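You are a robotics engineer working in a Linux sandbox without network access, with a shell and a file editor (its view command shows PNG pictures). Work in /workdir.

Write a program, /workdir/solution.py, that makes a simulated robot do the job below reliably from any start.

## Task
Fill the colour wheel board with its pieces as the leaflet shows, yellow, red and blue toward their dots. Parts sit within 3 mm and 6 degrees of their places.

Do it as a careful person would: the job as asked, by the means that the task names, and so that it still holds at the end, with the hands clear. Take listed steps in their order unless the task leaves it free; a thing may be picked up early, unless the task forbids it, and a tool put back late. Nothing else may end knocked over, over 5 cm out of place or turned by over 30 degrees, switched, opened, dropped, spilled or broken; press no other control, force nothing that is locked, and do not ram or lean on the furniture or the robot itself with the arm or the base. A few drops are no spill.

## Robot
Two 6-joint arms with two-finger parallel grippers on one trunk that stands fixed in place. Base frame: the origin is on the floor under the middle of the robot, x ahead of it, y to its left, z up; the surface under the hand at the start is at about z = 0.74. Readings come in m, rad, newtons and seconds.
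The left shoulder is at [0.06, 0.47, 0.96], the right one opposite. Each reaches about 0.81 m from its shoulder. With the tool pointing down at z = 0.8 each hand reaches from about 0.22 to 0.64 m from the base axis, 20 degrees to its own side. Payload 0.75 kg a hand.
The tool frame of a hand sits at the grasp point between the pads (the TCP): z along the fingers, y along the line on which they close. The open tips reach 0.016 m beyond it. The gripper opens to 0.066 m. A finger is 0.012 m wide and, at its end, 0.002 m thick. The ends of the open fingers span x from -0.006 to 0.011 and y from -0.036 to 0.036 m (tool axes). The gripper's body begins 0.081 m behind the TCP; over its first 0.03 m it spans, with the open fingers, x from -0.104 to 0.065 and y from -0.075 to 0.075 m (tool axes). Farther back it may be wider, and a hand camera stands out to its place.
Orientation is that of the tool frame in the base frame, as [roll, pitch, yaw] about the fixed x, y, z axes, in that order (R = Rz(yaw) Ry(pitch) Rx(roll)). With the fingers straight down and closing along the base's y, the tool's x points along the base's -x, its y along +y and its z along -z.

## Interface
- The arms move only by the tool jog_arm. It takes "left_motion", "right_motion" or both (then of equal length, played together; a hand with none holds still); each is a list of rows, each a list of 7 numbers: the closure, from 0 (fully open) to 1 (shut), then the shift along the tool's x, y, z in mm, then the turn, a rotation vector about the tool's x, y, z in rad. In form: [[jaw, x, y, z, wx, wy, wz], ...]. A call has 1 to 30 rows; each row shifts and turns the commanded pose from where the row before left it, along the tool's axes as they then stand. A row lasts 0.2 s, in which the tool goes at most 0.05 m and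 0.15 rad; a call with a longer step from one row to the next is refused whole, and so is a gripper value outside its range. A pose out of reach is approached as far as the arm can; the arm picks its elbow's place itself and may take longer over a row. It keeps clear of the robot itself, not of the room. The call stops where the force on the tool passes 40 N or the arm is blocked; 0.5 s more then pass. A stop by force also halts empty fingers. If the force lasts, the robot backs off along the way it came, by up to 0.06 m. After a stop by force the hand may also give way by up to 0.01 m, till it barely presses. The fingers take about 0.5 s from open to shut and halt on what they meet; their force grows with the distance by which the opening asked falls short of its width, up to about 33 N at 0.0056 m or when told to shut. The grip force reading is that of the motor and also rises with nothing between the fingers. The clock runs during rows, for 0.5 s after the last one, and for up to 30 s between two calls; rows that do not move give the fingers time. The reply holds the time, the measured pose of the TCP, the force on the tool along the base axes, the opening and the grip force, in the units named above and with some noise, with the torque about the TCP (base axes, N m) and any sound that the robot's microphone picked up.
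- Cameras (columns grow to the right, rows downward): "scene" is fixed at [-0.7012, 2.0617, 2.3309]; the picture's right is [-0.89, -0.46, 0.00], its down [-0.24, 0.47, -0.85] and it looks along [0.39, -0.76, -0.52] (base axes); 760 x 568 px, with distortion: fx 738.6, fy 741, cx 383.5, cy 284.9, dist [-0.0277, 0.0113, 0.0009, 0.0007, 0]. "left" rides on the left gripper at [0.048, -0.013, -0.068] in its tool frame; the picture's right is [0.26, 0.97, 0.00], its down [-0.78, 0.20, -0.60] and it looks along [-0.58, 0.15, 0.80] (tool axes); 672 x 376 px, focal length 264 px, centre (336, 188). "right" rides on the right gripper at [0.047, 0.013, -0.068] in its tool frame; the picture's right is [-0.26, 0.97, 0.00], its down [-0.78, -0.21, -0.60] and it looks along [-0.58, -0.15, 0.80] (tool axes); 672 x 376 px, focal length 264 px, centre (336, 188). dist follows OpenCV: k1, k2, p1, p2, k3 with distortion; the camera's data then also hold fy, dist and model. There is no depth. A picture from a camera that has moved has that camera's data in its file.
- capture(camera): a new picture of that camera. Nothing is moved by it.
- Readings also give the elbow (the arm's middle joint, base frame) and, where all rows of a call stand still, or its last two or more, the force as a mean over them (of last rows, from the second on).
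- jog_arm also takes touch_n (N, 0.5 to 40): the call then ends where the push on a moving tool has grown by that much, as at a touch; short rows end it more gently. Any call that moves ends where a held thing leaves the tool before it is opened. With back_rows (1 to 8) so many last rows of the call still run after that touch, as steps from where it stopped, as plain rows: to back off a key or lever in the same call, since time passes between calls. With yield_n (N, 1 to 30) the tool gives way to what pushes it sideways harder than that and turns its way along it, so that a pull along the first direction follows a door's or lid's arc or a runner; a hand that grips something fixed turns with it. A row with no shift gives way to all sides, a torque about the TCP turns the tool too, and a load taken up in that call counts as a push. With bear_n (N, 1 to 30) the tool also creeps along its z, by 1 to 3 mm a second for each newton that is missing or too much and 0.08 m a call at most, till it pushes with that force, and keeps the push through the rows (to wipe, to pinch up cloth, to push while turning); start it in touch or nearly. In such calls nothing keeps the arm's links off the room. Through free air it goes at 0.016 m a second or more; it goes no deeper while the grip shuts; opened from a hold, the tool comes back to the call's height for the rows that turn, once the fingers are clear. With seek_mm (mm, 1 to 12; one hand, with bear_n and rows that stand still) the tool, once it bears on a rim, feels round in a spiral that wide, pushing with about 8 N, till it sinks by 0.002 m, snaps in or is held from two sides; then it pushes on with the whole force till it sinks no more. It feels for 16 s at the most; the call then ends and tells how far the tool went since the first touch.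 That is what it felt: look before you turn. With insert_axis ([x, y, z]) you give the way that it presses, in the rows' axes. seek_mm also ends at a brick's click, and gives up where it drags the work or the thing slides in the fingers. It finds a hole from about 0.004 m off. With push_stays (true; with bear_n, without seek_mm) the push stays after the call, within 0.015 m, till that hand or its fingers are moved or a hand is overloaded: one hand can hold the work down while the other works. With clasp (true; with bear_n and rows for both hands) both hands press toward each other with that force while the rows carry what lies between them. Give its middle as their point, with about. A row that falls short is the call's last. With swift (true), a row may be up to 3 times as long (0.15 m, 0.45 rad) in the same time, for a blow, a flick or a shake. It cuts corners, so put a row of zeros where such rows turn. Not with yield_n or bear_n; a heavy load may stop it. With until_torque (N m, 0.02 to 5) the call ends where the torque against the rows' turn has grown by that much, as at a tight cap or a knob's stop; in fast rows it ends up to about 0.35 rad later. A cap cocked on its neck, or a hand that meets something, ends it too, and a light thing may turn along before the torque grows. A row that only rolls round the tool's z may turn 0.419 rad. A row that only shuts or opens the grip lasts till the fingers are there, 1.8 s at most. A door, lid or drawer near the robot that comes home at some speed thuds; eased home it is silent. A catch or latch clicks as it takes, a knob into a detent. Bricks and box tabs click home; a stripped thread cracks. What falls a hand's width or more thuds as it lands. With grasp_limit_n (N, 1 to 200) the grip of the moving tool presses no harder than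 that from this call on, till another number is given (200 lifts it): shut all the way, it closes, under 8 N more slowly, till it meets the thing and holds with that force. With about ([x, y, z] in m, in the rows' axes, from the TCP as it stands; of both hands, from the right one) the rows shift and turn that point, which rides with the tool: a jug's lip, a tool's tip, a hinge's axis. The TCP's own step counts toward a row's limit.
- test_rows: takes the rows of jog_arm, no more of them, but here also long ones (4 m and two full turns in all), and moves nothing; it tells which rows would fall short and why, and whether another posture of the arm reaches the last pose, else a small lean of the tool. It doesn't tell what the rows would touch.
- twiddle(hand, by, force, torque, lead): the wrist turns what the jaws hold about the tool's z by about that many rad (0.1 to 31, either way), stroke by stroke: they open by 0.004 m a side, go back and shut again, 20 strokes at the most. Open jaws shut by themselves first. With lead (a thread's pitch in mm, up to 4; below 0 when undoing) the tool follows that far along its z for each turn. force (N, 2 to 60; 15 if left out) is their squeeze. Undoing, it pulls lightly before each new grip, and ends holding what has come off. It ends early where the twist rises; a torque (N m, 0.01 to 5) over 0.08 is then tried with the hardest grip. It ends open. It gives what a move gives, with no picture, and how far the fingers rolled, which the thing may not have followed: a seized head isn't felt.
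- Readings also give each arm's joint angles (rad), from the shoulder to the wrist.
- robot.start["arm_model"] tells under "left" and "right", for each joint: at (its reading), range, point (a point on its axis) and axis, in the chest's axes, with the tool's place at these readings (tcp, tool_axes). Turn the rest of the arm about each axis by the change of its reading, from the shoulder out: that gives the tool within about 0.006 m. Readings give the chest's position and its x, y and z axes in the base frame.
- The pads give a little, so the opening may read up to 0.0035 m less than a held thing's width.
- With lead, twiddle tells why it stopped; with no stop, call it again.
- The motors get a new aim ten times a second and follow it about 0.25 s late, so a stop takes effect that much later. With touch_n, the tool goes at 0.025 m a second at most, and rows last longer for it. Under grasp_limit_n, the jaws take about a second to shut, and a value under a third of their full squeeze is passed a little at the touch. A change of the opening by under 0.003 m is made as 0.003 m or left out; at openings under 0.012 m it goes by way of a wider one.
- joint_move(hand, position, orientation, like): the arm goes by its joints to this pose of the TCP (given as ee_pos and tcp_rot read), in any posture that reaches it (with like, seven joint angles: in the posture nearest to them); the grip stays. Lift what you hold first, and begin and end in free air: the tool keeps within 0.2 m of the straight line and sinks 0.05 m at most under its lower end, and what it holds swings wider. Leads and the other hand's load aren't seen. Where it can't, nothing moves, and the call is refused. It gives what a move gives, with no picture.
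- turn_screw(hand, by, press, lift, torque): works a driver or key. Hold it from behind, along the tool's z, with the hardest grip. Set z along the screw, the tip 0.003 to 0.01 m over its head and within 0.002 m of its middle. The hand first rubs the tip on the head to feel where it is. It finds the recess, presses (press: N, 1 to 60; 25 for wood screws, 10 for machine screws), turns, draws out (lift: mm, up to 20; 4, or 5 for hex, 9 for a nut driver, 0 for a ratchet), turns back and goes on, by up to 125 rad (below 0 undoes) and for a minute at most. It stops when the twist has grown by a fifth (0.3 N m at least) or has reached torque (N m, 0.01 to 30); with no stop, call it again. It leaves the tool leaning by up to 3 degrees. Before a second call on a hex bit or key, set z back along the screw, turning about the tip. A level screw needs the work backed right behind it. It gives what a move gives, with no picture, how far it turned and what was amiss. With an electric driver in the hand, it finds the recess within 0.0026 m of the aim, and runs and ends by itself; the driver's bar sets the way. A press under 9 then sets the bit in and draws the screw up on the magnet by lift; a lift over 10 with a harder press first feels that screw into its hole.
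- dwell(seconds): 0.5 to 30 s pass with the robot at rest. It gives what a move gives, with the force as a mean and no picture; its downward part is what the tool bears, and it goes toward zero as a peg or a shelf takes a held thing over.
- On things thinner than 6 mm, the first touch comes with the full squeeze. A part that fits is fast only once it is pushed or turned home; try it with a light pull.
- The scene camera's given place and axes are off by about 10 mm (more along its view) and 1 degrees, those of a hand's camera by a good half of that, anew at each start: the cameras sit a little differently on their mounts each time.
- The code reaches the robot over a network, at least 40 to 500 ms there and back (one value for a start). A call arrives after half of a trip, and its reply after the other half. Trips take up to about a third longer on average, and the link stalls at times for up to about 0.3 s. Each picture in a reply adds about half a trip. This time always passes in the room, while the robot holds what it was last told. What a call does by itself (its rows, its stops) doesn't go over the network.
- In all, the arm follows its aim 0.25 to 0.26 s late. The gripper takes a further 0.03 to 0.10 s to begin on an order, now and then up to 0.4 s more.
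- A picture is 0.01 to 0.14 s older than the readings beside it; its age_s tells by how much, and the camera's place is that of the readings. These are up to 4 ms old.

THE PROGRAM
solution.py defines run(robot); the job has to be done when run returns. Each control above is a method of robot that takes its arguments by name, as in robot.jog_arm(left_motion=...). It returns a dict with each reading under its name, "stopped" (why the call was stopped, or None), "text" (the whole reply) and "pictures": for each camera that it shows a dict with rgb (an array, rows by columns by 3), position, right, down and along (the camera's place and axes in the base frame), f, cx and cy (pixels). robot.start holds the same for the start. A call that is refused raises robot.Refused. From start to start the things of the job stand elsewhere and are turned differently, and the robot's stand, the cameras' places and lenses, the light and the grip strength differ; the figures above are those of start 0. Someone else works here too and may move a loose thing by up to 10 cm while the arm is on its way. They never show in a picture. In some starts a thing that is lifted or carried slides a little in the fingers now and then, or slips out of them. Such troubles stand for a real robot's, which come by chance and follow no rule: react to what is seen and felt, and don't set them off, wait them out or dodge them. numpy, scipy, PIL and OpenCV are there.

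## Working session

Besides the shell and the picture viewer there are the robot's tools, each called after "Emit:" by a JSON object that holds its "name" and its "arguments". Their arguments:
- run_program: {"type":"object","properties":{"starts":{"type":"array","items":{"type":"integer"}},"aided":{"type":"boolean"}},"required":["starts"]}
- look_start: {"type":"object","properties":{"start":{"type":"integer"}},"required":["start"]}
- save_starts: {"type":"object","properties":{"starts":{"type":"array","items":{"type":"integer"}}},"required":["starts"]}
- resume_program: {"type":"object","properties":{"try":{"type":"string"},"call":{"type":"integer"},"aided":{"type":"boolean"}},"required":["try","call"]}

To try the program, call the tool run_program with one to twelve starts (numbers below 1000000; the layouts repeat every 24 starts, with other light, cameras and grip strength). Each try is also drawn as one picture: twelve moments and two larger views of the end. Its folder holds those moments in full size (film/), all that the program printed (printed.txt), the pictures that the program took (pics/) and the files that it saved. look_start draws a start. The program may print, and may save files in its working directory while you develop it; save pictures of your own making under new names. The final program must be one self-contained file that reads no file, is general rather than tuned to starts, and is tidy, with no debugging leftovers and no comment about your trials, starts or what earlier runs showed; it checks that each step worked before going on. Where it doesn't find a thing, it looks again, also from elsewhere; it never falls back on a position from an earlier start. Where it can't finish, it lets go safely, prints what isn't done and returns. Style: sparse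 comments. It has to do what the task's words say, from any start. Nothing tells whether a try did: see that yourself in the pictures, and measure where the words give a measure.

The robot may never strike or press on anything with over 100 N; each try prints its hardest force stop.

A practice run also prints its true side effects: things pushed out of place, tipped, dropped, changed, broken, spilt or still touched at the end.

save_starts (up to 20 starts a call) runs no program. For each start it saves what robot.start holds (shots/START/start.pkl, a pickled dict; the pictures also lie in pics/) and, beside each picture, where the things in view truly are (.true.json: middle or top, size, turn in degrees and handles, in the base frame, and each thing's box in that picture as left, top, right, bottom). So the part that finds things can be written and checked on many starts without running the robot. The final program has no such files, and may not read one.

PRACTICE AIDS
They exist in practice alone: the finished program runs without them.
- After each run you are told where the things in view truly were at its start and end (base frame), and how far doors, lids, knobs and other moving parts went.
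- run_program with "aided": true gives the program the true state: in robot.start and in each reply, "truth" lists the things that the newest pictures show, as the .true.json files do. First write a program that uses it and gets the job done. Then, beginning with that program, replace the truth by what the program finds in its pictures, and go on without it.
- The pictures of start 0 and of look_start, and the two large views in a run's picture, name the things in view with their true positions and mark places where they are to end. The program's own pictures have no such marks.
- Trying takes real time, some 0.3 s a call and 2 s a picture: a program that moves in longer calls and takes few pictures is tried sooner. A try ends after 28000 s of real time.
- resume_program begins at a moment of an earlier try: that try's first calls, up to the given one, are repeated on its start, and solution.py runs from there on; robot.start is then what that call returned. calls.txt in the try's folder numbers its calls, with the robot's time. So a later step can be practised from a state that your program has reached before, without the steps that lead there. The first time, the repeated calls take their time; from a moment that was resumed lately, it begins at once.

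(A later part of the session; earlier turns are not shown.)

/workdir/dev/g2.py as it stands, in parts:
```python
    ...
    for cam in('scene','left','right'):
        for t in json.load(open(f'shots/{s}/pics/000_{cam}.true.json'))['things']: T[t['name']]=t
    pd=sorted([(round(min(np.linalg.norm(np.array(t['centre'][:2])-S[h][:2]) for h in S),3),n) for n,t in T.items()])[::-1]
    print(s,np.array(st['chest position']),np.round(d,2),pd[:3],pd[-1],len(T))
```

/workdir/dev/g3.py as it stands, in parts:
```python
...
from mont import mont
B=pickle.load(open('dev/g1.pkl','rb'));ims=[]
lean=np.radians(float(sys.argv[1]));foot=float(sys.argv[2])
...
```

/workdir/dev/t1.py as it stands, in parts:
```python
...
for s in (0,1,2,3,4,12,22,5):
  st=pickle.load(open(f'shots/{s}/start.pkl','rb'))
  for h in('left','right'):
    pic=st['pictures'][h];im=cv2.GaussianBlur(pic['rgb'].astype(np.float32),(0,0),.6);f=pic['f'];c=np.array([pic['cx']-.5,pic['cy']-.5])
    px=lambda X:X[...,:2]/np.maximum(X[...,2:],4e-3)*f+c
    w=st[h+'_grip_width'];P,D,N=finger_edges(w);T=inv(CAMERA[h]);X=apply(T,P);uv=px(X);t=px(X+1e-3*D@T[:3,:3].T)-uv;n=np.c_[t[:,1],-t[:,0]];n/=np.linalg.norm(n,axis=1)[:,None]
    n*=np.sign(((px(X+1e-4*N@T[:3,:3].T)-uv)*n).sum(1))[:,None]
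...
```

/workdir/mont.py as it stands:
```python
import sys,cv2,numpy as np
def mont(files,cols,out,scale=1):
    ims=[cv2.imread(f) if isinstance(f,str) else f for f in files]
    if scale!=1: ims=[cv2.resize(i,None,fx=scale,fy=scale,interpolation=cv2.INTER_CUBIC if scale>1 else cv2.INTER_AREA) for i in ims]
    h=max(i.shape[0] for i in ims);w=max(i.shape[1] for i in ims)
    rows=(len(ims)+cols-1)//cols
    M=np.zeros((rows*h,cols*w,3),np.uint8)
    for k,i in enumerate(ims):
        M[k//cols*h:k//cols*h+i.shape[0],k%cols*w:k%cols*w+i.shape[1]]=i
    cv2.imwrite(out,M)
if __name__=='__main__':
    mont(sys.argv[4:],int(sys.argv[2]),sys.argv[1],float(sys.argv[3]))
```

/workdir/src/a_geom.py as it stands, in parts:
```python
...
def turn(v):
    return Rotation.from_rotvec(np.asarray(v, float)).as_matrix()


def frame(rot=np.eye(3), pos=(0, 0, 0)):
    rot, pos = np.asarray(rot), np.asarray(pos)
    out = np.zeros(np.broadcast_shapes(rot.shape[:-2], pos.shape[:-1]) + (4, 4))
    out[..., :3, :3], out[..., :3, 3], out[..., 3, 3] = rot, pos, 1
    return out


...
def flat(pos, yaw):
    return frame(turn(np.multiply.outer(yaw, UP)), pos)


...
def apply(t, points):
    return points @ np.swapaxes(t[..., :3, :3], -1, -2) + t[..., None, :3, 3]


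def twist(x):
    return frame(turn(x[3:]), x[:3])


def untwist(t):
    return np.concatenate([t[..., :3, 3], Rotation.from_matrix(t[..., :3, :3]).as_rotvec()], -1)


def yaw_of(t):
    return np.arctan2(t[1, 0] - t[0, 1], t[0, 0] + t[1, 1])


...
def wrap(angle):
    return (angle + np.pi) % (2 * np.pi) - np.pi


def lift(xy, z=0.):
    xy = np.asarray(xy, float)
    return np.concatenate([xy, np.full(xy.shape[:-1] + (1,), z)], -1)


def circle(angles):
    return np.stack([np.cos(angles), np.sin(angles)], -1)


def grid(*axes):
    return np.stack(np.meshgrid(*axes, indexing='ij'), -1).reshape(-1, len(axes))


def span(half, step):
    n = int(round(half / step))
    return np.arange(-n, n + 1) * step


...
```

View /workdir/v/a.png

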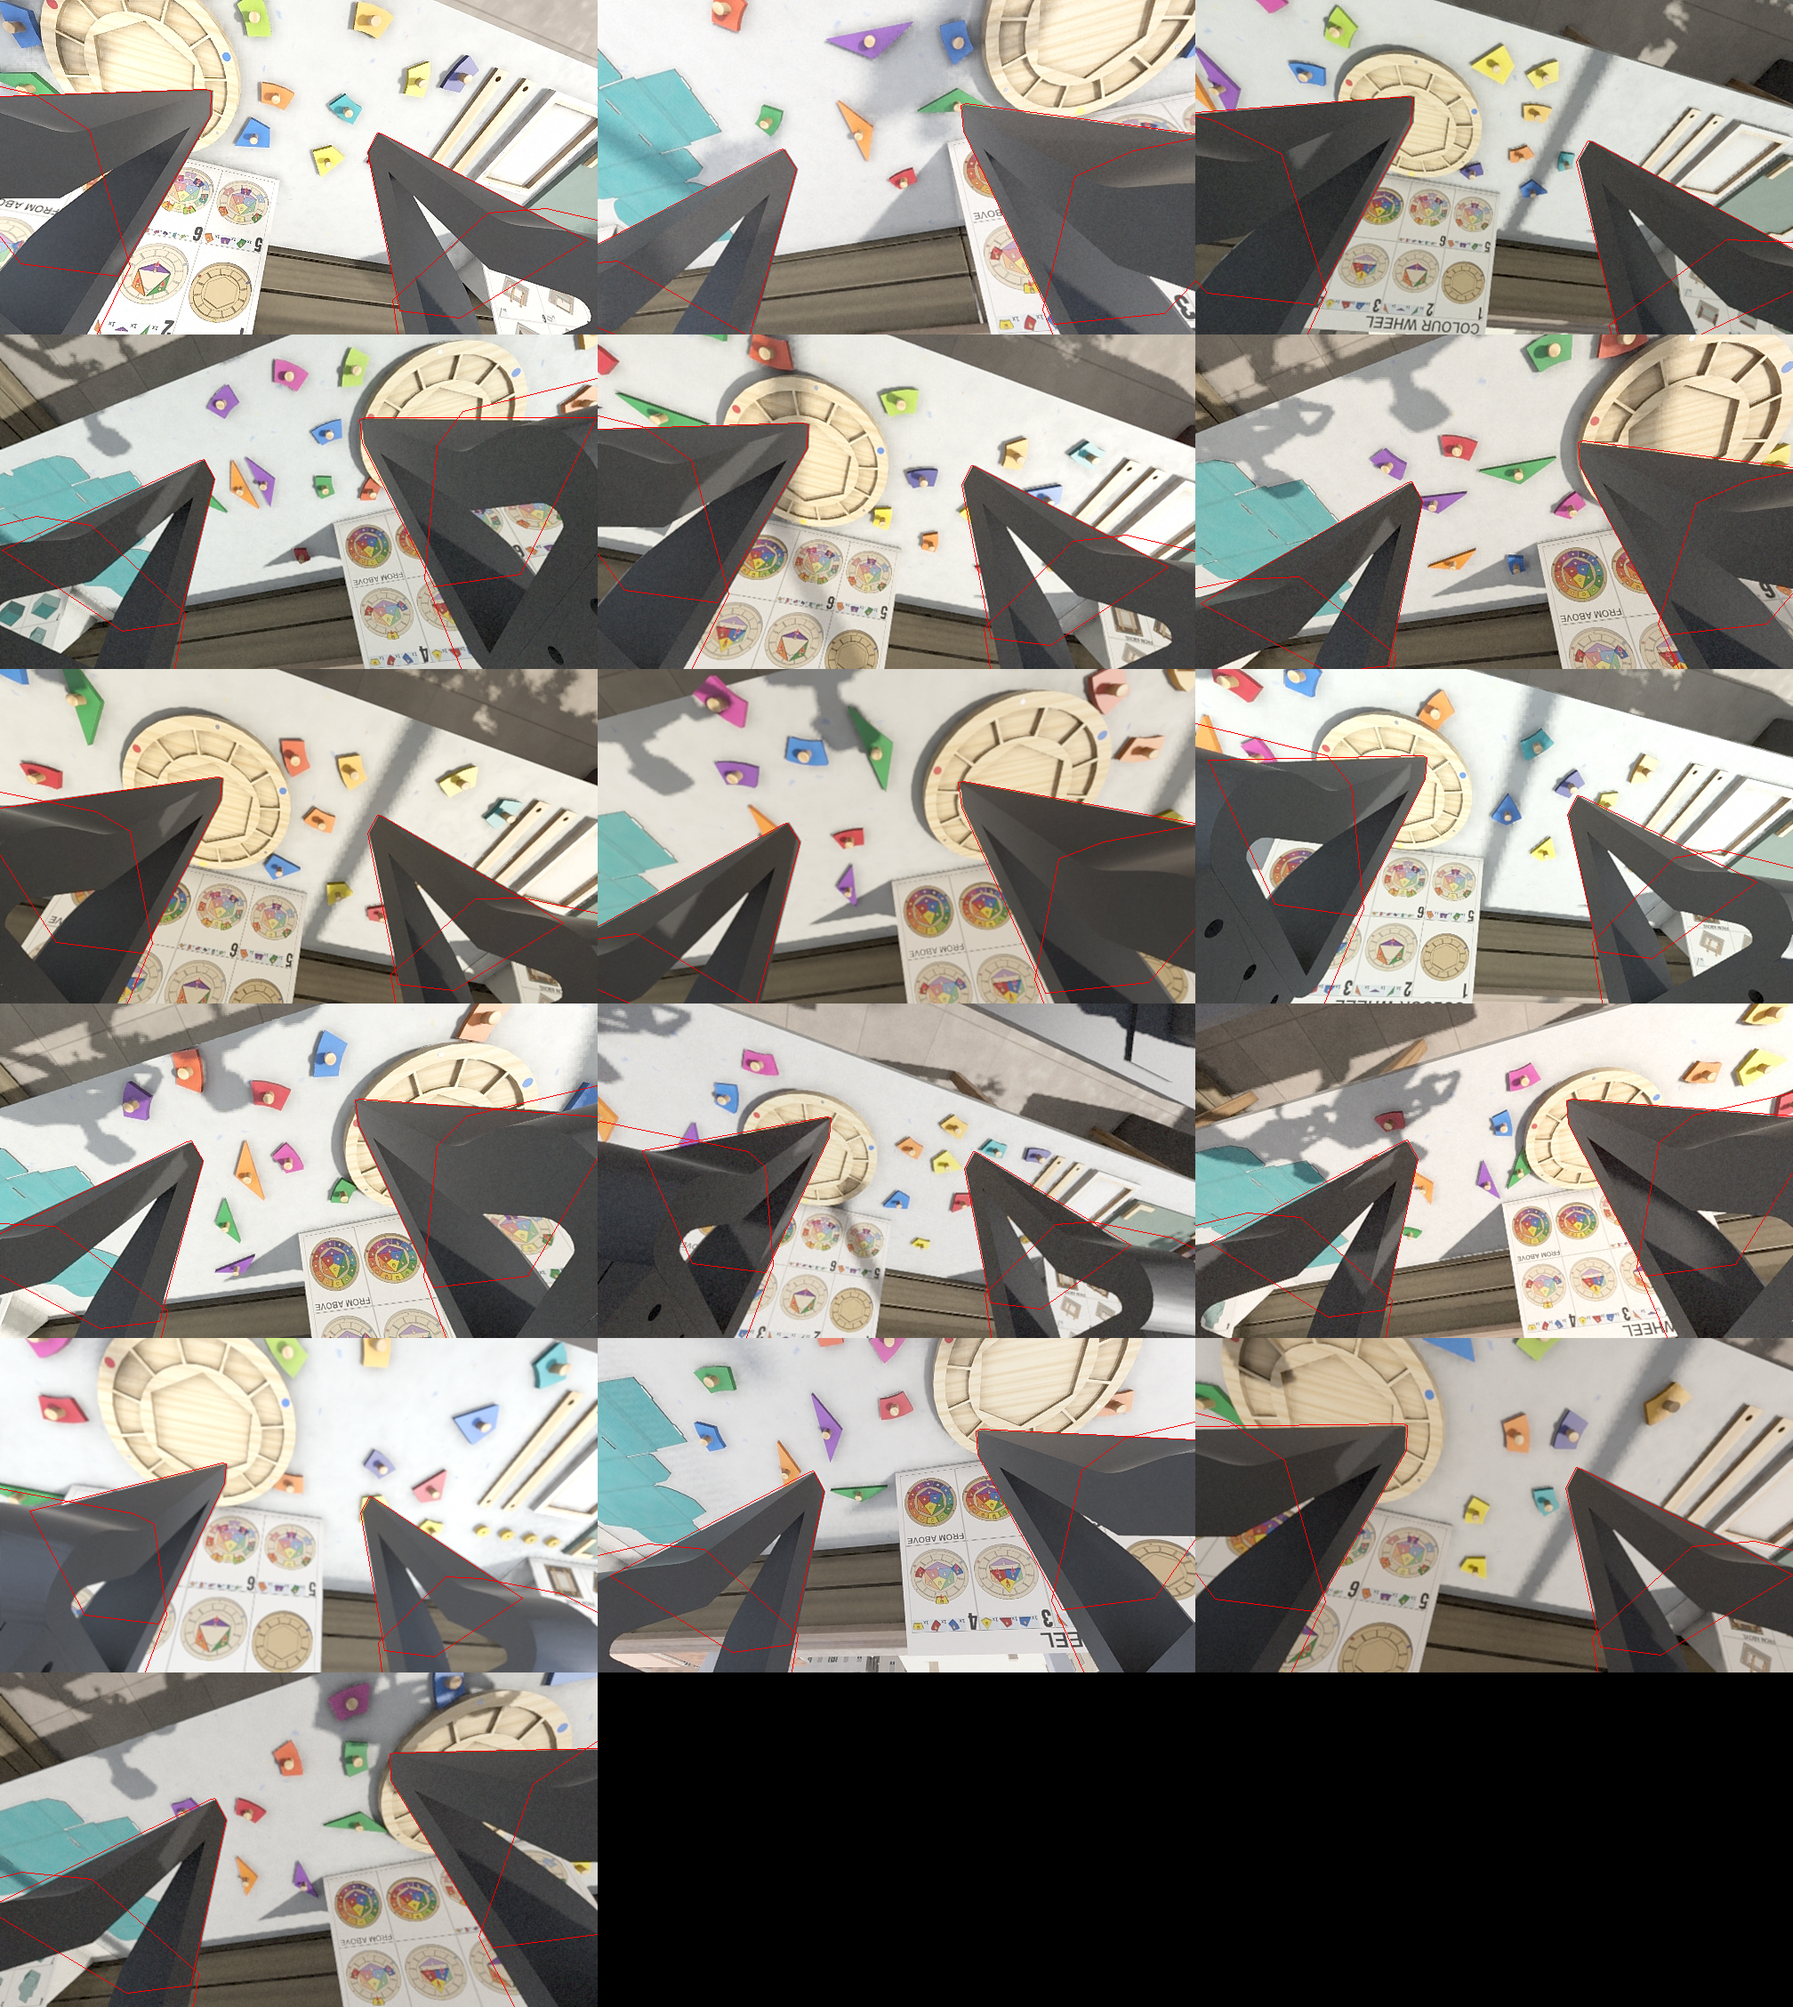

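```bash
cd /workdir; cat > src/b_vision.py <<'E'


# ---------------------------------------------------------------- pictures

FINGERTIP = np.array([2.3, 0, 16.5]) * MM
FINGER_PARTS = [np.array(part) * MM for part in (
    [(x, y, 16.5) for x in (-2.7, 7.3) for y in (0, 1.8)] + [(x, y, -38) for x in (-21.5, 18.5) for y in (5, 25.5)],
    [(x, y, z) for x, z in ((18, -35), (26, -41), (29, -48), (29, -60), (-30, -60), (-22, -35)) for y in (4, 27)])]
KNOB_HULL = np.vstack([lift(KNOB_R * circle(np.arange(12) * 30 * DEG), z) for z in (0, KNOB_H)])
BOARD_HULL = np.vstack([lift(RIM_R * circle(np.arange(36) * 10 * DEG), z) for z in (0, -BOARD_H)])


def nominal_mount(hand):
    s = 1 if hand == 'right' else -1
    axes = [[-.256 * s, -.7755, -.577], [.9667, -.2055 * s, -.1527 * s], [0, -.5969, .8023]]
    return frame(Rotation.from_matrix(axes).as_matrix(), (.0475, .013 * s, -.068))


def body_hull(kind):
    return np.vstack([lift(OUTLINE[kind], z) for z in (0, -THICK)])


def chroma_of(rgb):
    r, g, b = np.moveaxis(rgb, -1, 0)
    return (r - .5 * (g + b) + .866j * (g - b)) / (np.maximum(np.maximum(r, g), b) + 12)


def likeness(chroma, paint):
    """1 where a colour is that paint in any light, 0 where it is not."""
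    along = chroma / paint
    return np.clip(along.real, 0, 1) * np.exp(-(along.imag / (.4 * np.maximum(along.real, .2))) ** 2)


class View:
    """A hand camera's picture, white-balanced, with the arm's readings beside it."""

    def __init__(self, picture, arm):
        self.arm, self.q, self.width = arm, arm.q.copy(), arm.width
        self.f, self.centre = picture['f'], np.array([picture['cx'], picture['cy']]) - .5
        raw = cv2.GaussianBlur(np.asarray(picture['rgb'], np.float32), (0, 0), .6)
        self.size = np.array(raw.shape[1::-1])
        self.burnt = (raw.max(2) > 250).astype(np.float32)
        self.im = raw / self.white_of(raw)
        self.lum = np.log(self.im[..., :2].mean(2) + 60)
        self.warm = (self.im[..., 0] - self.im[..., 2]) / (self.im.mean(2) + 40)

    def white_of(self, raw):
        pixels = raw[::4, ::4].reshape(-1, 3)
        pixels = pixels[(pixels.min(1) > 100) & (pixels.max(1) < 250) & (abs(chroma_of(pixels / self.arm.white)) < .13)]
        if len(pixels) > 600:
            pixels = pixels[pixels.sum(1) >= np.median(pixels.sum(1))]
            self.arm.white = np.median(pixels / pixels.mean(1)[:, None], 0)
        return self.arm.white

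    @property
    def pose(self):
        return self.arm.tool(self.q) @ self.arm.mount

    def pixels(self, points):
        return points[..., :2] / np.maximum(points[..., 2:], 4 * MM) * self.f + self.centre

    def project(self, pose, points):
        return self.pixels(apply(pose, points))

    def sample(self, image, uv):
        flat_uv = np.asarray(uv, np.float32).reshape(-1, 2)
        padded = np.zeros((len(flat_uv) // 1024 + 1, 1024, 2), np.float32)
        padded.reshape(-1, 2)[:len(flat_uv)] = flat_uv
        out = cv2.remap(image, padded, None, cv2.INTER_LINEAR, borderMode=cv2.BORDER_CONSTANT)
        return out.reshape((-1,) + image.shape[2:])[:len(flat_uv)].reshape(np.shape(uv)[:-1] + image.shape[2:])

    def cover(self, mask, pose, hull, grow=2):
        points = apply(pose, hull)
        if points[:, 2].max() > 10 * MM:
            corners = cv2.convexHull(np.int32(np.clip(self.pixels(points), -8000, 8000) * 4))
            cv2.fillConvexPoly(mask, corners, 0, cv2.LINE_8, 2)
            cv2.polylines(mask, [corners], True, 0, 2 * grow, cv2.LINE_8, 2)

    def cover_piece(self, mask, pose, kind, grow=2):
        self.cover(mask, pose, body_hull(kind), grow)
        self.cover(mask, pose, KNOB_HULL, grow)

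    def free(self):
        """Mask of what the gripper does not hide."""
        mask = np.zeros(self.im.shape[:2], np.float32)
        mask[2:-2, 2:-2] = 1
        for side, part in itertools.product((-1, 1), FINGER_PARTS):
            self.cover(mask, inv(self.arm.mount), (part + (0, self.width / 2, 0)) * (1, side, 1), 3)
        dark = cv2.morphologyEx(np.uint8(self.im.max(2) < 80), cv2.MORPH_OPEN, np.ones((15, 15)))
        dark[:self.size[1] * 2 // 3] = 0
        mask[cv2.dilate(dark, np.ones((9, 9))) > 0] = 0
        return mask


class Edges:
    """Points on an object's edges, with their directions, outward sides and how they show in a picture."""

    def __init__(self, points, along, outward, contrast, mask, weight=1.):
        self.points, self.along, self.outward = (np.asarray(a, float).reshape(-1, 3) for a in (points, along, outward))
        self.contrast, self.mask, self.weight = contrast, mask, weight

    def moved(self, pose):
        rot = pose[:3, :3].T
        return Edges(apply(pose, self.points), self.along @ rot, self.outward @ rot, self.contrast, self.mask, self.weight)

    def shown(self, view, pose):
        points, rot = apply(pose, self.points), pose[:3, :3].T
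        uv = view.pixels(points)
        normal = (view.pixels(points + 1e-4 * self.along @ rot) - uv)[:, ::-1] * (1, -1)
        normal /= np.linalg.norm(normal, axis=1)[:, None] + 1e-12
        normal *= np.sign(((view.pixels(points + 1e-4 * self.outward @ rot) - uv) * normal).sum(1))[:, None]
        seen = (points[:, 2] > 15 * MM) & (view.sample(self.mask, uv) > .9)
        return self.points[seen], uv[seen], normal[seen]

    def match(self, view, pose, reach):
        points, uv, normal = self.shown(view, pose)
        steps = span(reach + 2, .5)
        line = uv[:, None] + steps[:, None] * normal[:, None]
        contrast = self.contrast(line)[:, 1:-1]
        contrast = np.minimum(contrast, 2 + .3 * contrast)
        steps = steps[2:-2]
        best = np.clip((contrast * (1 - .5 * (steps / (reach + 1)) ** 2)).argmax(1), 1, len(steps) - 2)
        left, mid, right = (contrast[np.arange(len(best)), best + k] for k in (-1, 0, 1))
        offset = steps[best] + .5 * np.clip(.5 * (left - right) / np.minimum(left - 2 * mid + right, -1e-6), -1, 1)
        return points, uv + offset[:, None] * normal, normal, np.clip(mid - .2, 0, 1), np.full(len(uv), self.weight)


def fall_of(view, image, unit):
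    def contrast(line):
        values = view.sample(image, line)
        return (values[:, :-2] - values[:, 2:]) / unit
    return contrast


def paint_edge(view, paint, inner):
    def contrast(line):
        rgb = view.sample(view.im, line)
        change = np.linalg.norm(rgb[:, :-2] - rgb[:, 2:], axis=2) / (4 + .03 * (rgb[:, :-2] + rgb[:, 2:]).max(2))
        like = np.pad(likeness(chroma_of(rgb), paint), ((0, 0), (3, 3)), 'edge')
        before, after = like[:, :-8], like[:, 8:]
        agree = np.minimum(before, after) / .5 if inner else (before - after) / .35
        return change * (.15 + .85 * np.clip(agree, 0, 1))
    return contrast


class Fit:
    """An object's pose in the camera's frame, found by drawing its edges onto those in the picture."""

    def __init__(self, view, start, model, sigma, reaches, prior=None):
        self.view, self.pose = view, start
        prior = start if prior is None else prior
        firmness = np.diag(1 / np.square(sigma)) if np.ndim(sigma) == 1 else sigma
        for reach in reaches:
            parts = [edges.match(view, self.pose, reach) for edges in model(self.pose)]
            points, found, normal, strength, weight = (np.concatenate(a) for a in zip(*parts))
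            for _ in range(4):
                at = apply(self.pose, points)
                miss = ((view.pixels(at) - found) * normal).sum(1)
                slope = np.c_[normal, -(normal * at[:, :2]).sum(1) / at[:, 2]] * view.f / at[:, 2:] @ self.pose[:3, :3]
                slope = np.c_[slope, np.cross(points, slope)]
                trust = weight * strength / (1 + (2.5 * miss / reach) ** 2) ** 2
                self.information = slope.T @ (slope * trust[:, None])
                pull = slope.T @ (trust * miss) + firmness @ untwist(inv(prior) @ self.pose)
                self.pose = self.pose @ twist(-np.linalg.solve(self.information + firmness, pull))
        self.count = len(points)
        self.support = (strength * np.exp(-miss ** 2)).sum()
        self.score = self.support / max(self.count, 1)

    @property
    def world(self):
        return self.view.pose @ self.pose


def fit_fingers(views):
    """Where the camera really sits on the hand, from the open fingers, which stay put in its pictures."""
    view, mount = views[0], views[0].arm.mount
    bright = np.sort([v.im.max(2) for v in views], 0)[-1 - len(views) // 4]
    lines = [((7.3, 1.8, 16.5), (14.7, 17.3, -19.5), (1, 1, .5), 20), ((7.3, 0, 16.5), (-2.7, 0, 16.5), (0, 0, 1), 8),
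             ((-2.7, 0, 16.5), (-15.1, 3.4, -19.5), (-1, -1, 0), 20)]
    rows = np.vstack([np.array([(a + t * np.subtract(b, a) + (0, view.width / MM / 2, 0), np.subtract(b, a), out)
                                for t in np.linspace(.08, .92, n)]) * (1, side, 1)
                      for side in (-1, 1) for a, b, out, n in lines])
    edges = Edges(rows[:, 0] * MM - FINGERTIP, rows[:, 1] / 10, rows[:, 2], fall_of(view, -bright, 15),
                  np.ones_like(bright))
    start = inv(mount) @ frame(pos=FINGERTIP)
    points, _, normal = edges.shown(view, start)
    dark = cv2.GaussianBlur(np.clip((150 - bright) / 60, 0, 1), (0, 0), 1)
    moves = np.float32(grid(*[span(21 * MM, 1.5 * MM)] * 3))
    uv = view.pixels(np.float32(apply(start, points)) + moves[:, None])
    score = (view.sample(dark, uv - 4 * normal) - view.sample(dark, uv + 4 * normal)).mean(1)
    start = frame(pos=moves[score.argmax()]) @ start
    return Fit(view, start, lambda pose: [edges], [.01] * 3 + [.1 * DEG] * 3, (5, 3, 2, 2))


# ---------------------------------------------------------------- pieces

def piece_model(view, kind, paint, mask, tops_only=False):
    corners = OUTLINE[kind]
    points, along = [], []
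    for a, b in zip(corners, np.roll(corners, -1, 0)):
        length = np.linalg.norm(b - a)
        for t in np.linspace(0, 1, int(length / (2 * MM)) + 2)[1:-1]:
            points.append(a + t * (b - a))
            along.append((b - a) / length)
    points, along = lift(points), lift(along)
    outward = np.cross(along, UP)

    def model(pose):
        eye = inv(pose)[:3, 3]
        clear = mask.copy()
        view.cover(clear, pose, KNOB_HULL)
        side = ((eye - points) * outward).sum(1) / ((eye - points) ** 2).sum(1) * THICK * view.f
        edges = [Edges(points[pick] - depth * UP, along[pick], outward[pick], paint_edge(view, paint, inner), clear)
                 for pick, depth, inner in ((side < 0, 0, False), (side > 3, 0, True), (side >= 0, THICK, False))]
        return edges[:2] if tops_only else edges
    return model


def top_points(kind):
    points = grid(span(60 * MM, 2 * MM), span(60 * MM, 2 * MM))
    corners = np.float32(OUTLINE[kind] / MM)
    depth = np.array([cv2.pointPolygonTest(corners, tuple(p), True) for p in points / MM])
    return lift(points[(depth > 2) & (np.linalg.norm(points, axis=1) > KNOB_R + 2 * MM)])


TOP_POINTS = {kind: top_points(kind) for kind in OUTLINE}


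def paint_of(view, pose, kind, mask):
    """Colour of a piece's top face, and the share of that face that is in sight and of this colour."""
    clear = mask.copy()
    view.cover(clear, pose, KNOB_HULL, 1)
    uv = view.project(pose, TOP_POINTS[kind])
    uv = uv[view.sample(clear, uv) > .9]
    if len(uv) < 10:
        return 1e-3 + 0j, 0.
    chroma = chroma_of(view.sample(view.im, uv))
    sound = view.sample(view.burnt, uv) < .3
    good = chroma[sound] if sound.mean() > .2 else chroma
    paint = np.median(good.real) + 1j * np.median(good.imag) + 1e-6
    return paint, np.mean(likeness(chroma, paint) > .4)


class Sighting:
    def __init__(self, kind, fit, mask):
        self.kind, self.fit, self.pose = kind, fit, fit.world
        view = fit.view
        self.paint, evenness = paint_of(view, fit.pose, kind, mask)
        self.shown = view.sample(mask, view.project(fit.pose, TOP_POINTS[kind])).mean()
        self.score = fit.score * evenness
        self.distance = np.linalg.norm(fit.pose[:3, 3])


def match_outline(like, eye):
    """Best kind, shift and turn of a piece in a map of likeness seen from above, 2 mm to a cell."""
    half = 38
    slant = -eye[:2] / eye[2] / (2 * MM)
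    knob = np.int32(np.r_[np.zeros(2), slant * KNOB_H][[1, 0, 3, 2]] * 8 + half * 8 + .5).reshape(2, 2)
    best = []
    for kind, corners in OUTLINE.items():
        tries = []
        for yaw in np.arange(36) * 10 * DEG:
            top = corners @ turn(yaw * UP)[:2, :2].T / (2 * MM) + half
            body = np.zeros((2 * half + 1,) * 2, np.float32)
            for depth in (0, THICK / 2, THICK):
                cv2.fillPoly(body, [np.int32((top - slant * depth)[:, ::-1] * 8 + .5)], 1, cv2.LINE_8, 3)
            core = cv2.erode(body, np.ones((2, 2)))
            template = core - .8 * (cv2.dilate(body, cv2.getStructuringElement(cv2.MORPH_ELLIPSE, (7, 7))) - body)
            cv2.line(template, tuple(knob[0].tolist()), tuple(knob[1].tolist()), 0, 6, cv2.LINE_8, 3)
            score = cv2.matchTemplate(like, template, cv2.TM_CCORR) / np.abs(template).sum()
            cell = np.unravel_index(score.argmax(), score.shape)
            tries.append((score[cell], kind, (np.array(cell) + half - len(like) // 2) * 2 * MM, yaw))
        tries.sort(key=lambda t: -t[0])
        best += tries[:1] + [next(t for t in tries if abs(wrap(t[3] - tries[0][3])) > 50 * DEG)]
    return sorted(best, key=lambda t: -t[0])


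def find_pieces(view, mask, height, middle, half):
    """Pieces that lie flat with their top at this height, within half (x, y) of middle."""
    camera = view.pose
    xs, ys = (m + span(h + .11, 2 * MM) for m, h in zip(middle, half))
    cells = lift(grid(xs, ys), height).reshape(len(xs), len(ys), 3)
    points = apply(inv(camera), cells)
    uv = view.pixels(points)
    known = view.sample(mask, uv) * (points[..., 2] > .02) * (np.linalg.norm(points, axis=2) < 3.5 * (camera[2, 3] - height))
    chroma = chroma_of(view.sample(view.im, uv)) * known
    smooth = cv2.blur(chroma.real, (3, 3)) + 1j * cv2.blur(chroma.imag, (3, 3))
    seeds = np.zeros(smooth.shape)
    seeds[55:-55, 55:-55] = cv2.erode(abs(smooth), np.ones((3, 3)))[55:-55, 55:-55]
    found = []
    for _ in range(60):
        i, j = np.unravel_index(seeds.argmax(), seeds.shape)
        if seeds[i, j] < .17:
            break
        window = np.s_[i - 55:i + 56, j - 55:j + 56]
        soft = likeness(chroma[window], smooth[i, j] * .7)
        labels = cv2.connectedComponents(np.uint8(soft > .5))[1]
        blob = np.uint8((labels == labels[55, 55]) & (soft > .5))
        blob[55, 55] = 1
        near = np.hypot(*np.mgrid[-55:56, -55:56]) < 25
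        seeds[window][(cv2.dilate(blob, np.ones((5, 5))) > 0) & (near | (blob.sum() > 2500))] = 0
        if not 70 < blob.sum() < 2500:
            continue
        like = np.float32((2 * np.clip(2 * soft - .5, 0, 1) - 1) * known[window])
        tries = match_outline(like, camera[:3, 3] - cells[i, j])
        options = []
        for score, kind, offset, yaw in tries[:3]:
            if score > max(.35, tries[0][0] - .1):
                start = inv(camera) @ flat(cells[i, j] + lift(offset), yaw)
                paint = paint_of(view, start, kind, mask)[0]
                scale = np.clip(2.5 * MM * view.f / np.linalg.norm(start[:3, 3]), 2, 6)
                fit = Fit(view, start, piece_model(view, kind, paint, mask), [.005] * 3 + [DEG, DEG, 10 * DEG],
                          (1.5 * scale, scale, 2, 1.5))
                options.append(Sighting(kind, fit, mask))
                options[-1].score *= np.clip(score / .7, 0, 1)
        if options:
            found.append(max(options, key=lambda s: s.score))
    kept = []
    for sighting in sorted(found, key=lambda s: -s.score):
        if (sighting.score > .3 and sighting.shown > .4 and abs(sighting.paint) > .15
                and all(np.linalg.norm((sighting.pose - k.pose)[:2, 3]) > .025 for k in kept)):
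            kept.append(sighting)
    return kept


# ---------------------------------------------------------------- board

def pocket_edges():
    rows = []
    for k in range(12):
        middle = -30 * DEG * k
        for u in circle(middle + np.linspace(-12, 12, 13) * DEG):
            rows += [(*RING_OUT * u, *-u, k), (*RING_IN * u, *u, k)]
        for side in (-1, 1):
            u = circle(middle + side * 15 * DEG)
            inward = side * np.array([u[1], -u[0]])
            rows += [(*r * u + WALL * inward, *inward, k) for r in np.linspace(.082, .106, 8)]
    for u in circle((30 + 60 * np.arange(6)) * DEG):
        rows += [(*HEXAGON_R * .866 * u + t * np.array([-u[1], u[0]]), *-u, 12) for t in np.linspace(-.032, .032, 20)]
    rows = np.array(rows)
    return lift(rows[:, :2]), lift(rows[:, 2:4]), rows[:, 4]


POCKET_EDGES = pocket_edges()


def board_model(view, pose, mask, placed):
    """Edges of the board near this pose: its rim, its empty pockets and the tops of the placed pieces."""
    wood, tops = mask.copy(), mask.copy()
    for name in placed:
        view.cover_piece(wood, pose @ placed[name].pose, name[1], 3)
        view.cover(tops, pose @ placed[name].pose, KNOB_HULL, 3)
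    points, inward, _ = POCKET_EDGES
    out = lift(circle(np.arange(1, 360, 2) * DEG))
    out = out[out @ inv(pose)[:3, 3] < RIM_R]
    parts = [Edges(points, np.cross(UP, inward), inward, fall_of(view, view.lum, .05), wood),
             Edges(out * RIM_R, np.cross(UP, out), out, fall_of(view, view.warm, .05), wood)]
    for name, piece in placed.items():
        at = pose @ piece.pose
        if view.sample(tops, view.project(at, TOP_POINTS[name[1]])).mean() > .2:
            paint = paint_of(view, at, name[1], tops)[0]
            for edges in piece_model(view, name[1], paint, tops, True)(at):
                edges.weight = .3
                parts.append(edges.moved(piece.pose))
    return lambda _: parts


def search_board(view, guess, mask, reach=(.02, .02, .012)):
    """Fit of the empty board, whose place in the camera's frame is known only roughly."""
    model = board_model(view, guess, mask, {})
    points, _, normal = model(guess)[0].shown(view, guess)
    if len(points) < 80:
        return None
    points, normal = points[::2], normal[::2]
    slope = -(cv2.Sobel(view.lum, -1, 1, 0) + 1j * cv2.Sobel(view.lum, -1, 0, 1)) / 8
    moves = grid(*[span(r, d * MM) for r, d in zip(reach, (2, 2, 3))])
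    uv = view.pixels(np.float32(apply(guess, points)) + np.float32(moves @ guess[:3, :3].T)[:, None])
    sector = np.round(np.arctan2(normal[:, 1], normal[:, 0]) * 8 / np.pi) % 16
    score = np.zeros(len(moves))
    for k in np.unique(sector):
        facing = np.clip((slope * np.exp(-1j * k * np.pi / 8)).real / (abs(slope) + 1e-6), 0, 1)
        facing = np.float32(facing ** 4 * np.clip(abs(slope) / .05, 0, 1))
        facing = cv2.GaussianBlur(cv2.dilate(facing, np.ones((5, 5))), (0, 0), 1.5)
        score += view.sample((facing - facing[mask > .5].mean()) * mask, uv[:, sector == k]).sum(1)
    fits = []
    for _ in range(4):
        move = moves[score.argmax()]
        score[np.linalg.norm(moves - move, axis=1) < 7 * MM] = -np.inf
        fits.append(Fit(view, guess @ frame(pos=move), model, [.02] * 3 + [3 * DEG] * 3, (6, 4, 3, 2, 2)))
    return max(fits, key=lambda f: f.support)
E
cat > dev/lib.py <<'E'
import sys,glob,pickle,json,time
sys.path.insert(0,'/workdir');sys.path.insert(0,'/workdir/dev')
from mont import mont
exec(compile(''.join(open(f).read() for f in sorted(glob.glob('/workdir/src/[a-y]_*.py'))),'/workdir/dev/_all.py','exec'))
open('/workdir/dev/_all.py','w').write(''.join(open(f).read() for f in sorted(glob.glob('/workdir/src/[a-y]_*.py'))))
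np.set_printoptions(suppress=True,linewidth=200,precision=2)
def picpose(pic): return frame(Rotation.from_matrix(np.stack([pic['right'],pic['down'],pic['along']],1)).as_matrix(),pic['position'])
def canvas(v,sc=1): return cv2.resize(np.uint8(np.clip(v.im[...,::-1],0,255)),None,fx=sc,fy=sc,interpolation=cv2.INTER_CUBIC)
def poly(im,v,T,P,col=(0,0,0),sc=1):
    cv2.polylines(im,[np.int32(((v.project(T,P)+.5)*sc-.5)*16)],True,col,1,cv2.LINE_AA,4)
def dots(im,uv,col=(255,0,0),sc=1):
    for u in uv:
        if abs(u).max()<2000: cv2.circle(im,tuple(np.int32(((u+.5)*sc-.5)*16)),12,col,-1,cv2.LINE_AA,4)
def text(im,s,uv,col=(0,0,0),sc=1): cv2.putText(im,s,tuple(np.int32(np.clip(uv*sc,-999,9999))),0,.4,col,1,cv2.LINE_AA)
E
cat > dev/t2.py <<'E'
from lib import *
B=pickle.load(open('dev/g1.pkl','rb'))
class A:
    def tool(s,q): return s.T@inv(s.mount)
ims=[];OUT=[]
for s in range(24):
    st=pickle.load(open(f'shots/{s}/start.pkl','rb'));TR={}
    for cam in('scene','left','right'):
        for t in json.load(open(f'shots/{s}/pics/000_{cam}.true.json'))['things']: TR[t['name']]=t
    for h in('left','right'):
        t0=time.time()
        a=A();a.q=np.zeros(6);a.width=st[h+'_grip_width'];a.white=np.ones(3,np.float32);a.mount=nominal_mount(h);a.T=picpose(st['pictures'][h])
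        v=View(st['pictures'][h],a);f=fit_fingers([v]);a.mount=inv(f.pose@frame(pos=-FINGERTIP));m=v.free();t1=time.time()
        b=search_board(v,inv(v.pose)@B[s],m,(.04,.04,.012));t2=time.time()
        if b is None or b.score<.6: print(s,h,'no board');continue
        W=b.world;Bw=flat([W[0,3],W[1,3],.7615],yaw_of(W));a.T=Bw@inv(b.pose)
        v.cover(m,b.pose,BOARD_HULL);v.cover(m,b.pose,np.array([(x,y,z) for x,z in((.15,-.02),(.25,.26),(.35,-.02)) for y in(-.22,.2)]))
        S=find_pieces(v,m,.749,(.5,0),(.35,.7));im=canvas(v);t3=time.time()
        P=np.array([t['centre'][:2] for t in TR.values()]);N=list(TR)
        # align to the truth
        D=np.array([x.pose[:2,3] for x in S]);best=(-1,)
        for o in grid(span(.04,.004),span(.04,.004),span(.08,.02)):
            E=(D-Bw[:2,3])@turn(o[2]*UP)[:2,:2].T+Bw[:2,3]+o[:2];d=np.linalg.norm(E[:,None]-P,axis=2);sc=np.exp(-(d.min(1)/.015)**2).sum()
            if sc>best[0]: best=(sc,d)
        for x,d in zip(S,best[1]):
            poly(im,v,x.fit.pose,lift(OUTLINE[x.kind]));nm=N[d.argmin()] if d.min()<.025 else '?'
            text(im,f'{x.score:.2f}',v.project(x.fit.pose,np.zeros((1,3)))[0]+(10,-10))
            dy=wrap(yaw_of(x.pose)-(TR[nm]['yaw']+90)*DEG)/DEG if nm!='?' else 0
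            OUT.append((s,h,nm,x.kind,x.score,x.shown,x.paint,dy,x.pose[2,3],x.distance))
        print(s,h,round(f.score,2),round(b.score,2),len(S),a.white,np.diff([t0,t1,t2,t3]),flush=True);ims.append(im[:260])
pickle.dump(OUT,open('dev/t2.pkl','wb'))
mont(ims[:21],3,'v/a.png');mont(ims[21:],3,'v/b.png')
E
python3 dev/t2.py
```

```text
0 left 0.96 0.9 13 [1.01 1.01 0.98] [0.27 0.29 2.18]
0 right 0.94 0.82 7 [1.   1.   0.99] [0.25 0.29 1.13]
1 left 0.85 0.78 13 [1.   1.02 0.97] [0.19 0.37 2.88]
1 right 0.93 0.79 8 [0.99 1.02 0.99] [0.27 0.24 1.25]
2 left 0.89 0.8 8 [1.02 1.01 0.97] [0.21 0.4  1.7 ]
2 right 0.88 0.8 10 [1.04 1.01 0.95] [0.28 0.33 1.4 ]
3 left 0.95 0.8 10 [1.05 1.02 0.93] [0.27 0.44 2.43]
3 right 0.89 0.69 8 [1.05 1.01 0.94] [0.28 0.31 1.32]
4 left 0.92 0.78 9 [1.   1.02 0.98] [0.19 0.36 1.42]
4 right 0.82 0.75 11 [1.01 1.01 0.98] [0.2  0.29 1.75]
5 left 0.67 0.83 13 [1.05 1.   0.95] [0.29 0.31 1.67]
5 right 0.8 0.68 11 [1.02 1.01 0.98] [0.28 0.24 1.53]
6 left 0.58 0.86 16 [1.02 1.01 0.97] [0.27 0.34 2.65]
6 right 0.85 0.83 12 [0.95 1.03 1.02] [0.21 0.2  2.31]
7 left 0.9 0.8 10 [1.02 1.01 0.97] [0.28 0.35 1.55]
7 right 0.76 0.6 9 [1.02 1.   0.98] [0.26 0.29 1.21]
8 left 0.92 0.85 11 [1.01 1.   0.99] [0.2  0.37 1.71]
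8 right 0.93 0.89 9 [0.98 1.02 1.  ] [0.18 0.52 1.24]
9 left 0.89 0.64 10 [1.03 1.   0.97] [0.18 0.4  2.11]
9 right 0.9 0.62 12 [1.03 1.   0.97] [0.27 0.31 1.82]
10 left 0.96 0.92 10 [0.98 1.02 1.  ] [0.29 0.34 1.58]
10 right 0.87 0.8 9 [1.02 1.02 0.96] [0.29 0.43 1.54]
11 left 0.87 0.9 13 [1.   1.02 0.98] [0.29 0.45 2.23]
11 right 0.91 0.86 4 [0.99 1.   1.  ] [0.28 0.2  0.81]
12 left 0.93 0.72 12 [1.01 1.   0.98] [0.21 0.3  2.28]
12 right no board
13 left 0.94 0.81 13 [1.07 0.99 0.94] [0.21 0.4  2.6 ]
13 right 0.93 0.7 13 [1.04 1.01 0.96] [0.28 0.35 2.  ]
14 left 0.87 0.71 9 [1.02 1.01 0.97] [0.3  0.33 2.01]
14 right 0.87 0.67 13 [1.02 1.   0.98] [0.27 0.42 2.07]
15 left 0.92 0.9 12 [1.03 1.   0.97] [0.24 0.45 1.63]
15 right 0.88 0.86 6 [0.99 1.   1.  ] [0.29 0.31 0.7 ]
16 left 0.92 0.77 13 [1.05 0.99 0.96] [0.18 0.48 2.43]
16 right no board
17 left 0.92 0.88 13 [0.98 1.01 1.01] [0.2  0.54 1.98]
17 right 0.87 0.63 10 [0.99 1.02 0.99] [0.26 0.31 1.51]
18 left 0.75 0.78 12 [1.03 1.01 0.96] [0.33 0.38 2.05]
18 right 0.88 0.8 11 [1.01 1.01 0.98] [0.31 0.36 1.86]
19 left 0.82 0.9 17 [0.99 1.   1.  ] [0.27 0.52 2.83]
19 right 0.62 0.78 8 [1. 1. 1.] [0.24 0.28 1.27]
20 left 0.94 0.85 12 [1.04 1.02 0.94] [0.23 0.53 2.34]
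20 right no board
21 left 0.95 0.7 14 [1.03 1.01 0.95] [0.21 0.29 2.19]
21 right 0.9 0.66 11 [1.02 1.01 0.97] [0.28 0.27 1.63]
22 left 0.92 0.74 9 [0.99 1.01 1.  ] [0.33 0.54 2.66]
22 right 0.9 0.88 10 [1. 1. 1.] [0.3  0.29 1.53]
23 left 0.89 0.92 12 [1. 1. 1.] [0.31 0.48 2.38]
23 right 0.91 0.89 6 [1. 1. 1.] [0.29 0.33 0.93]
```

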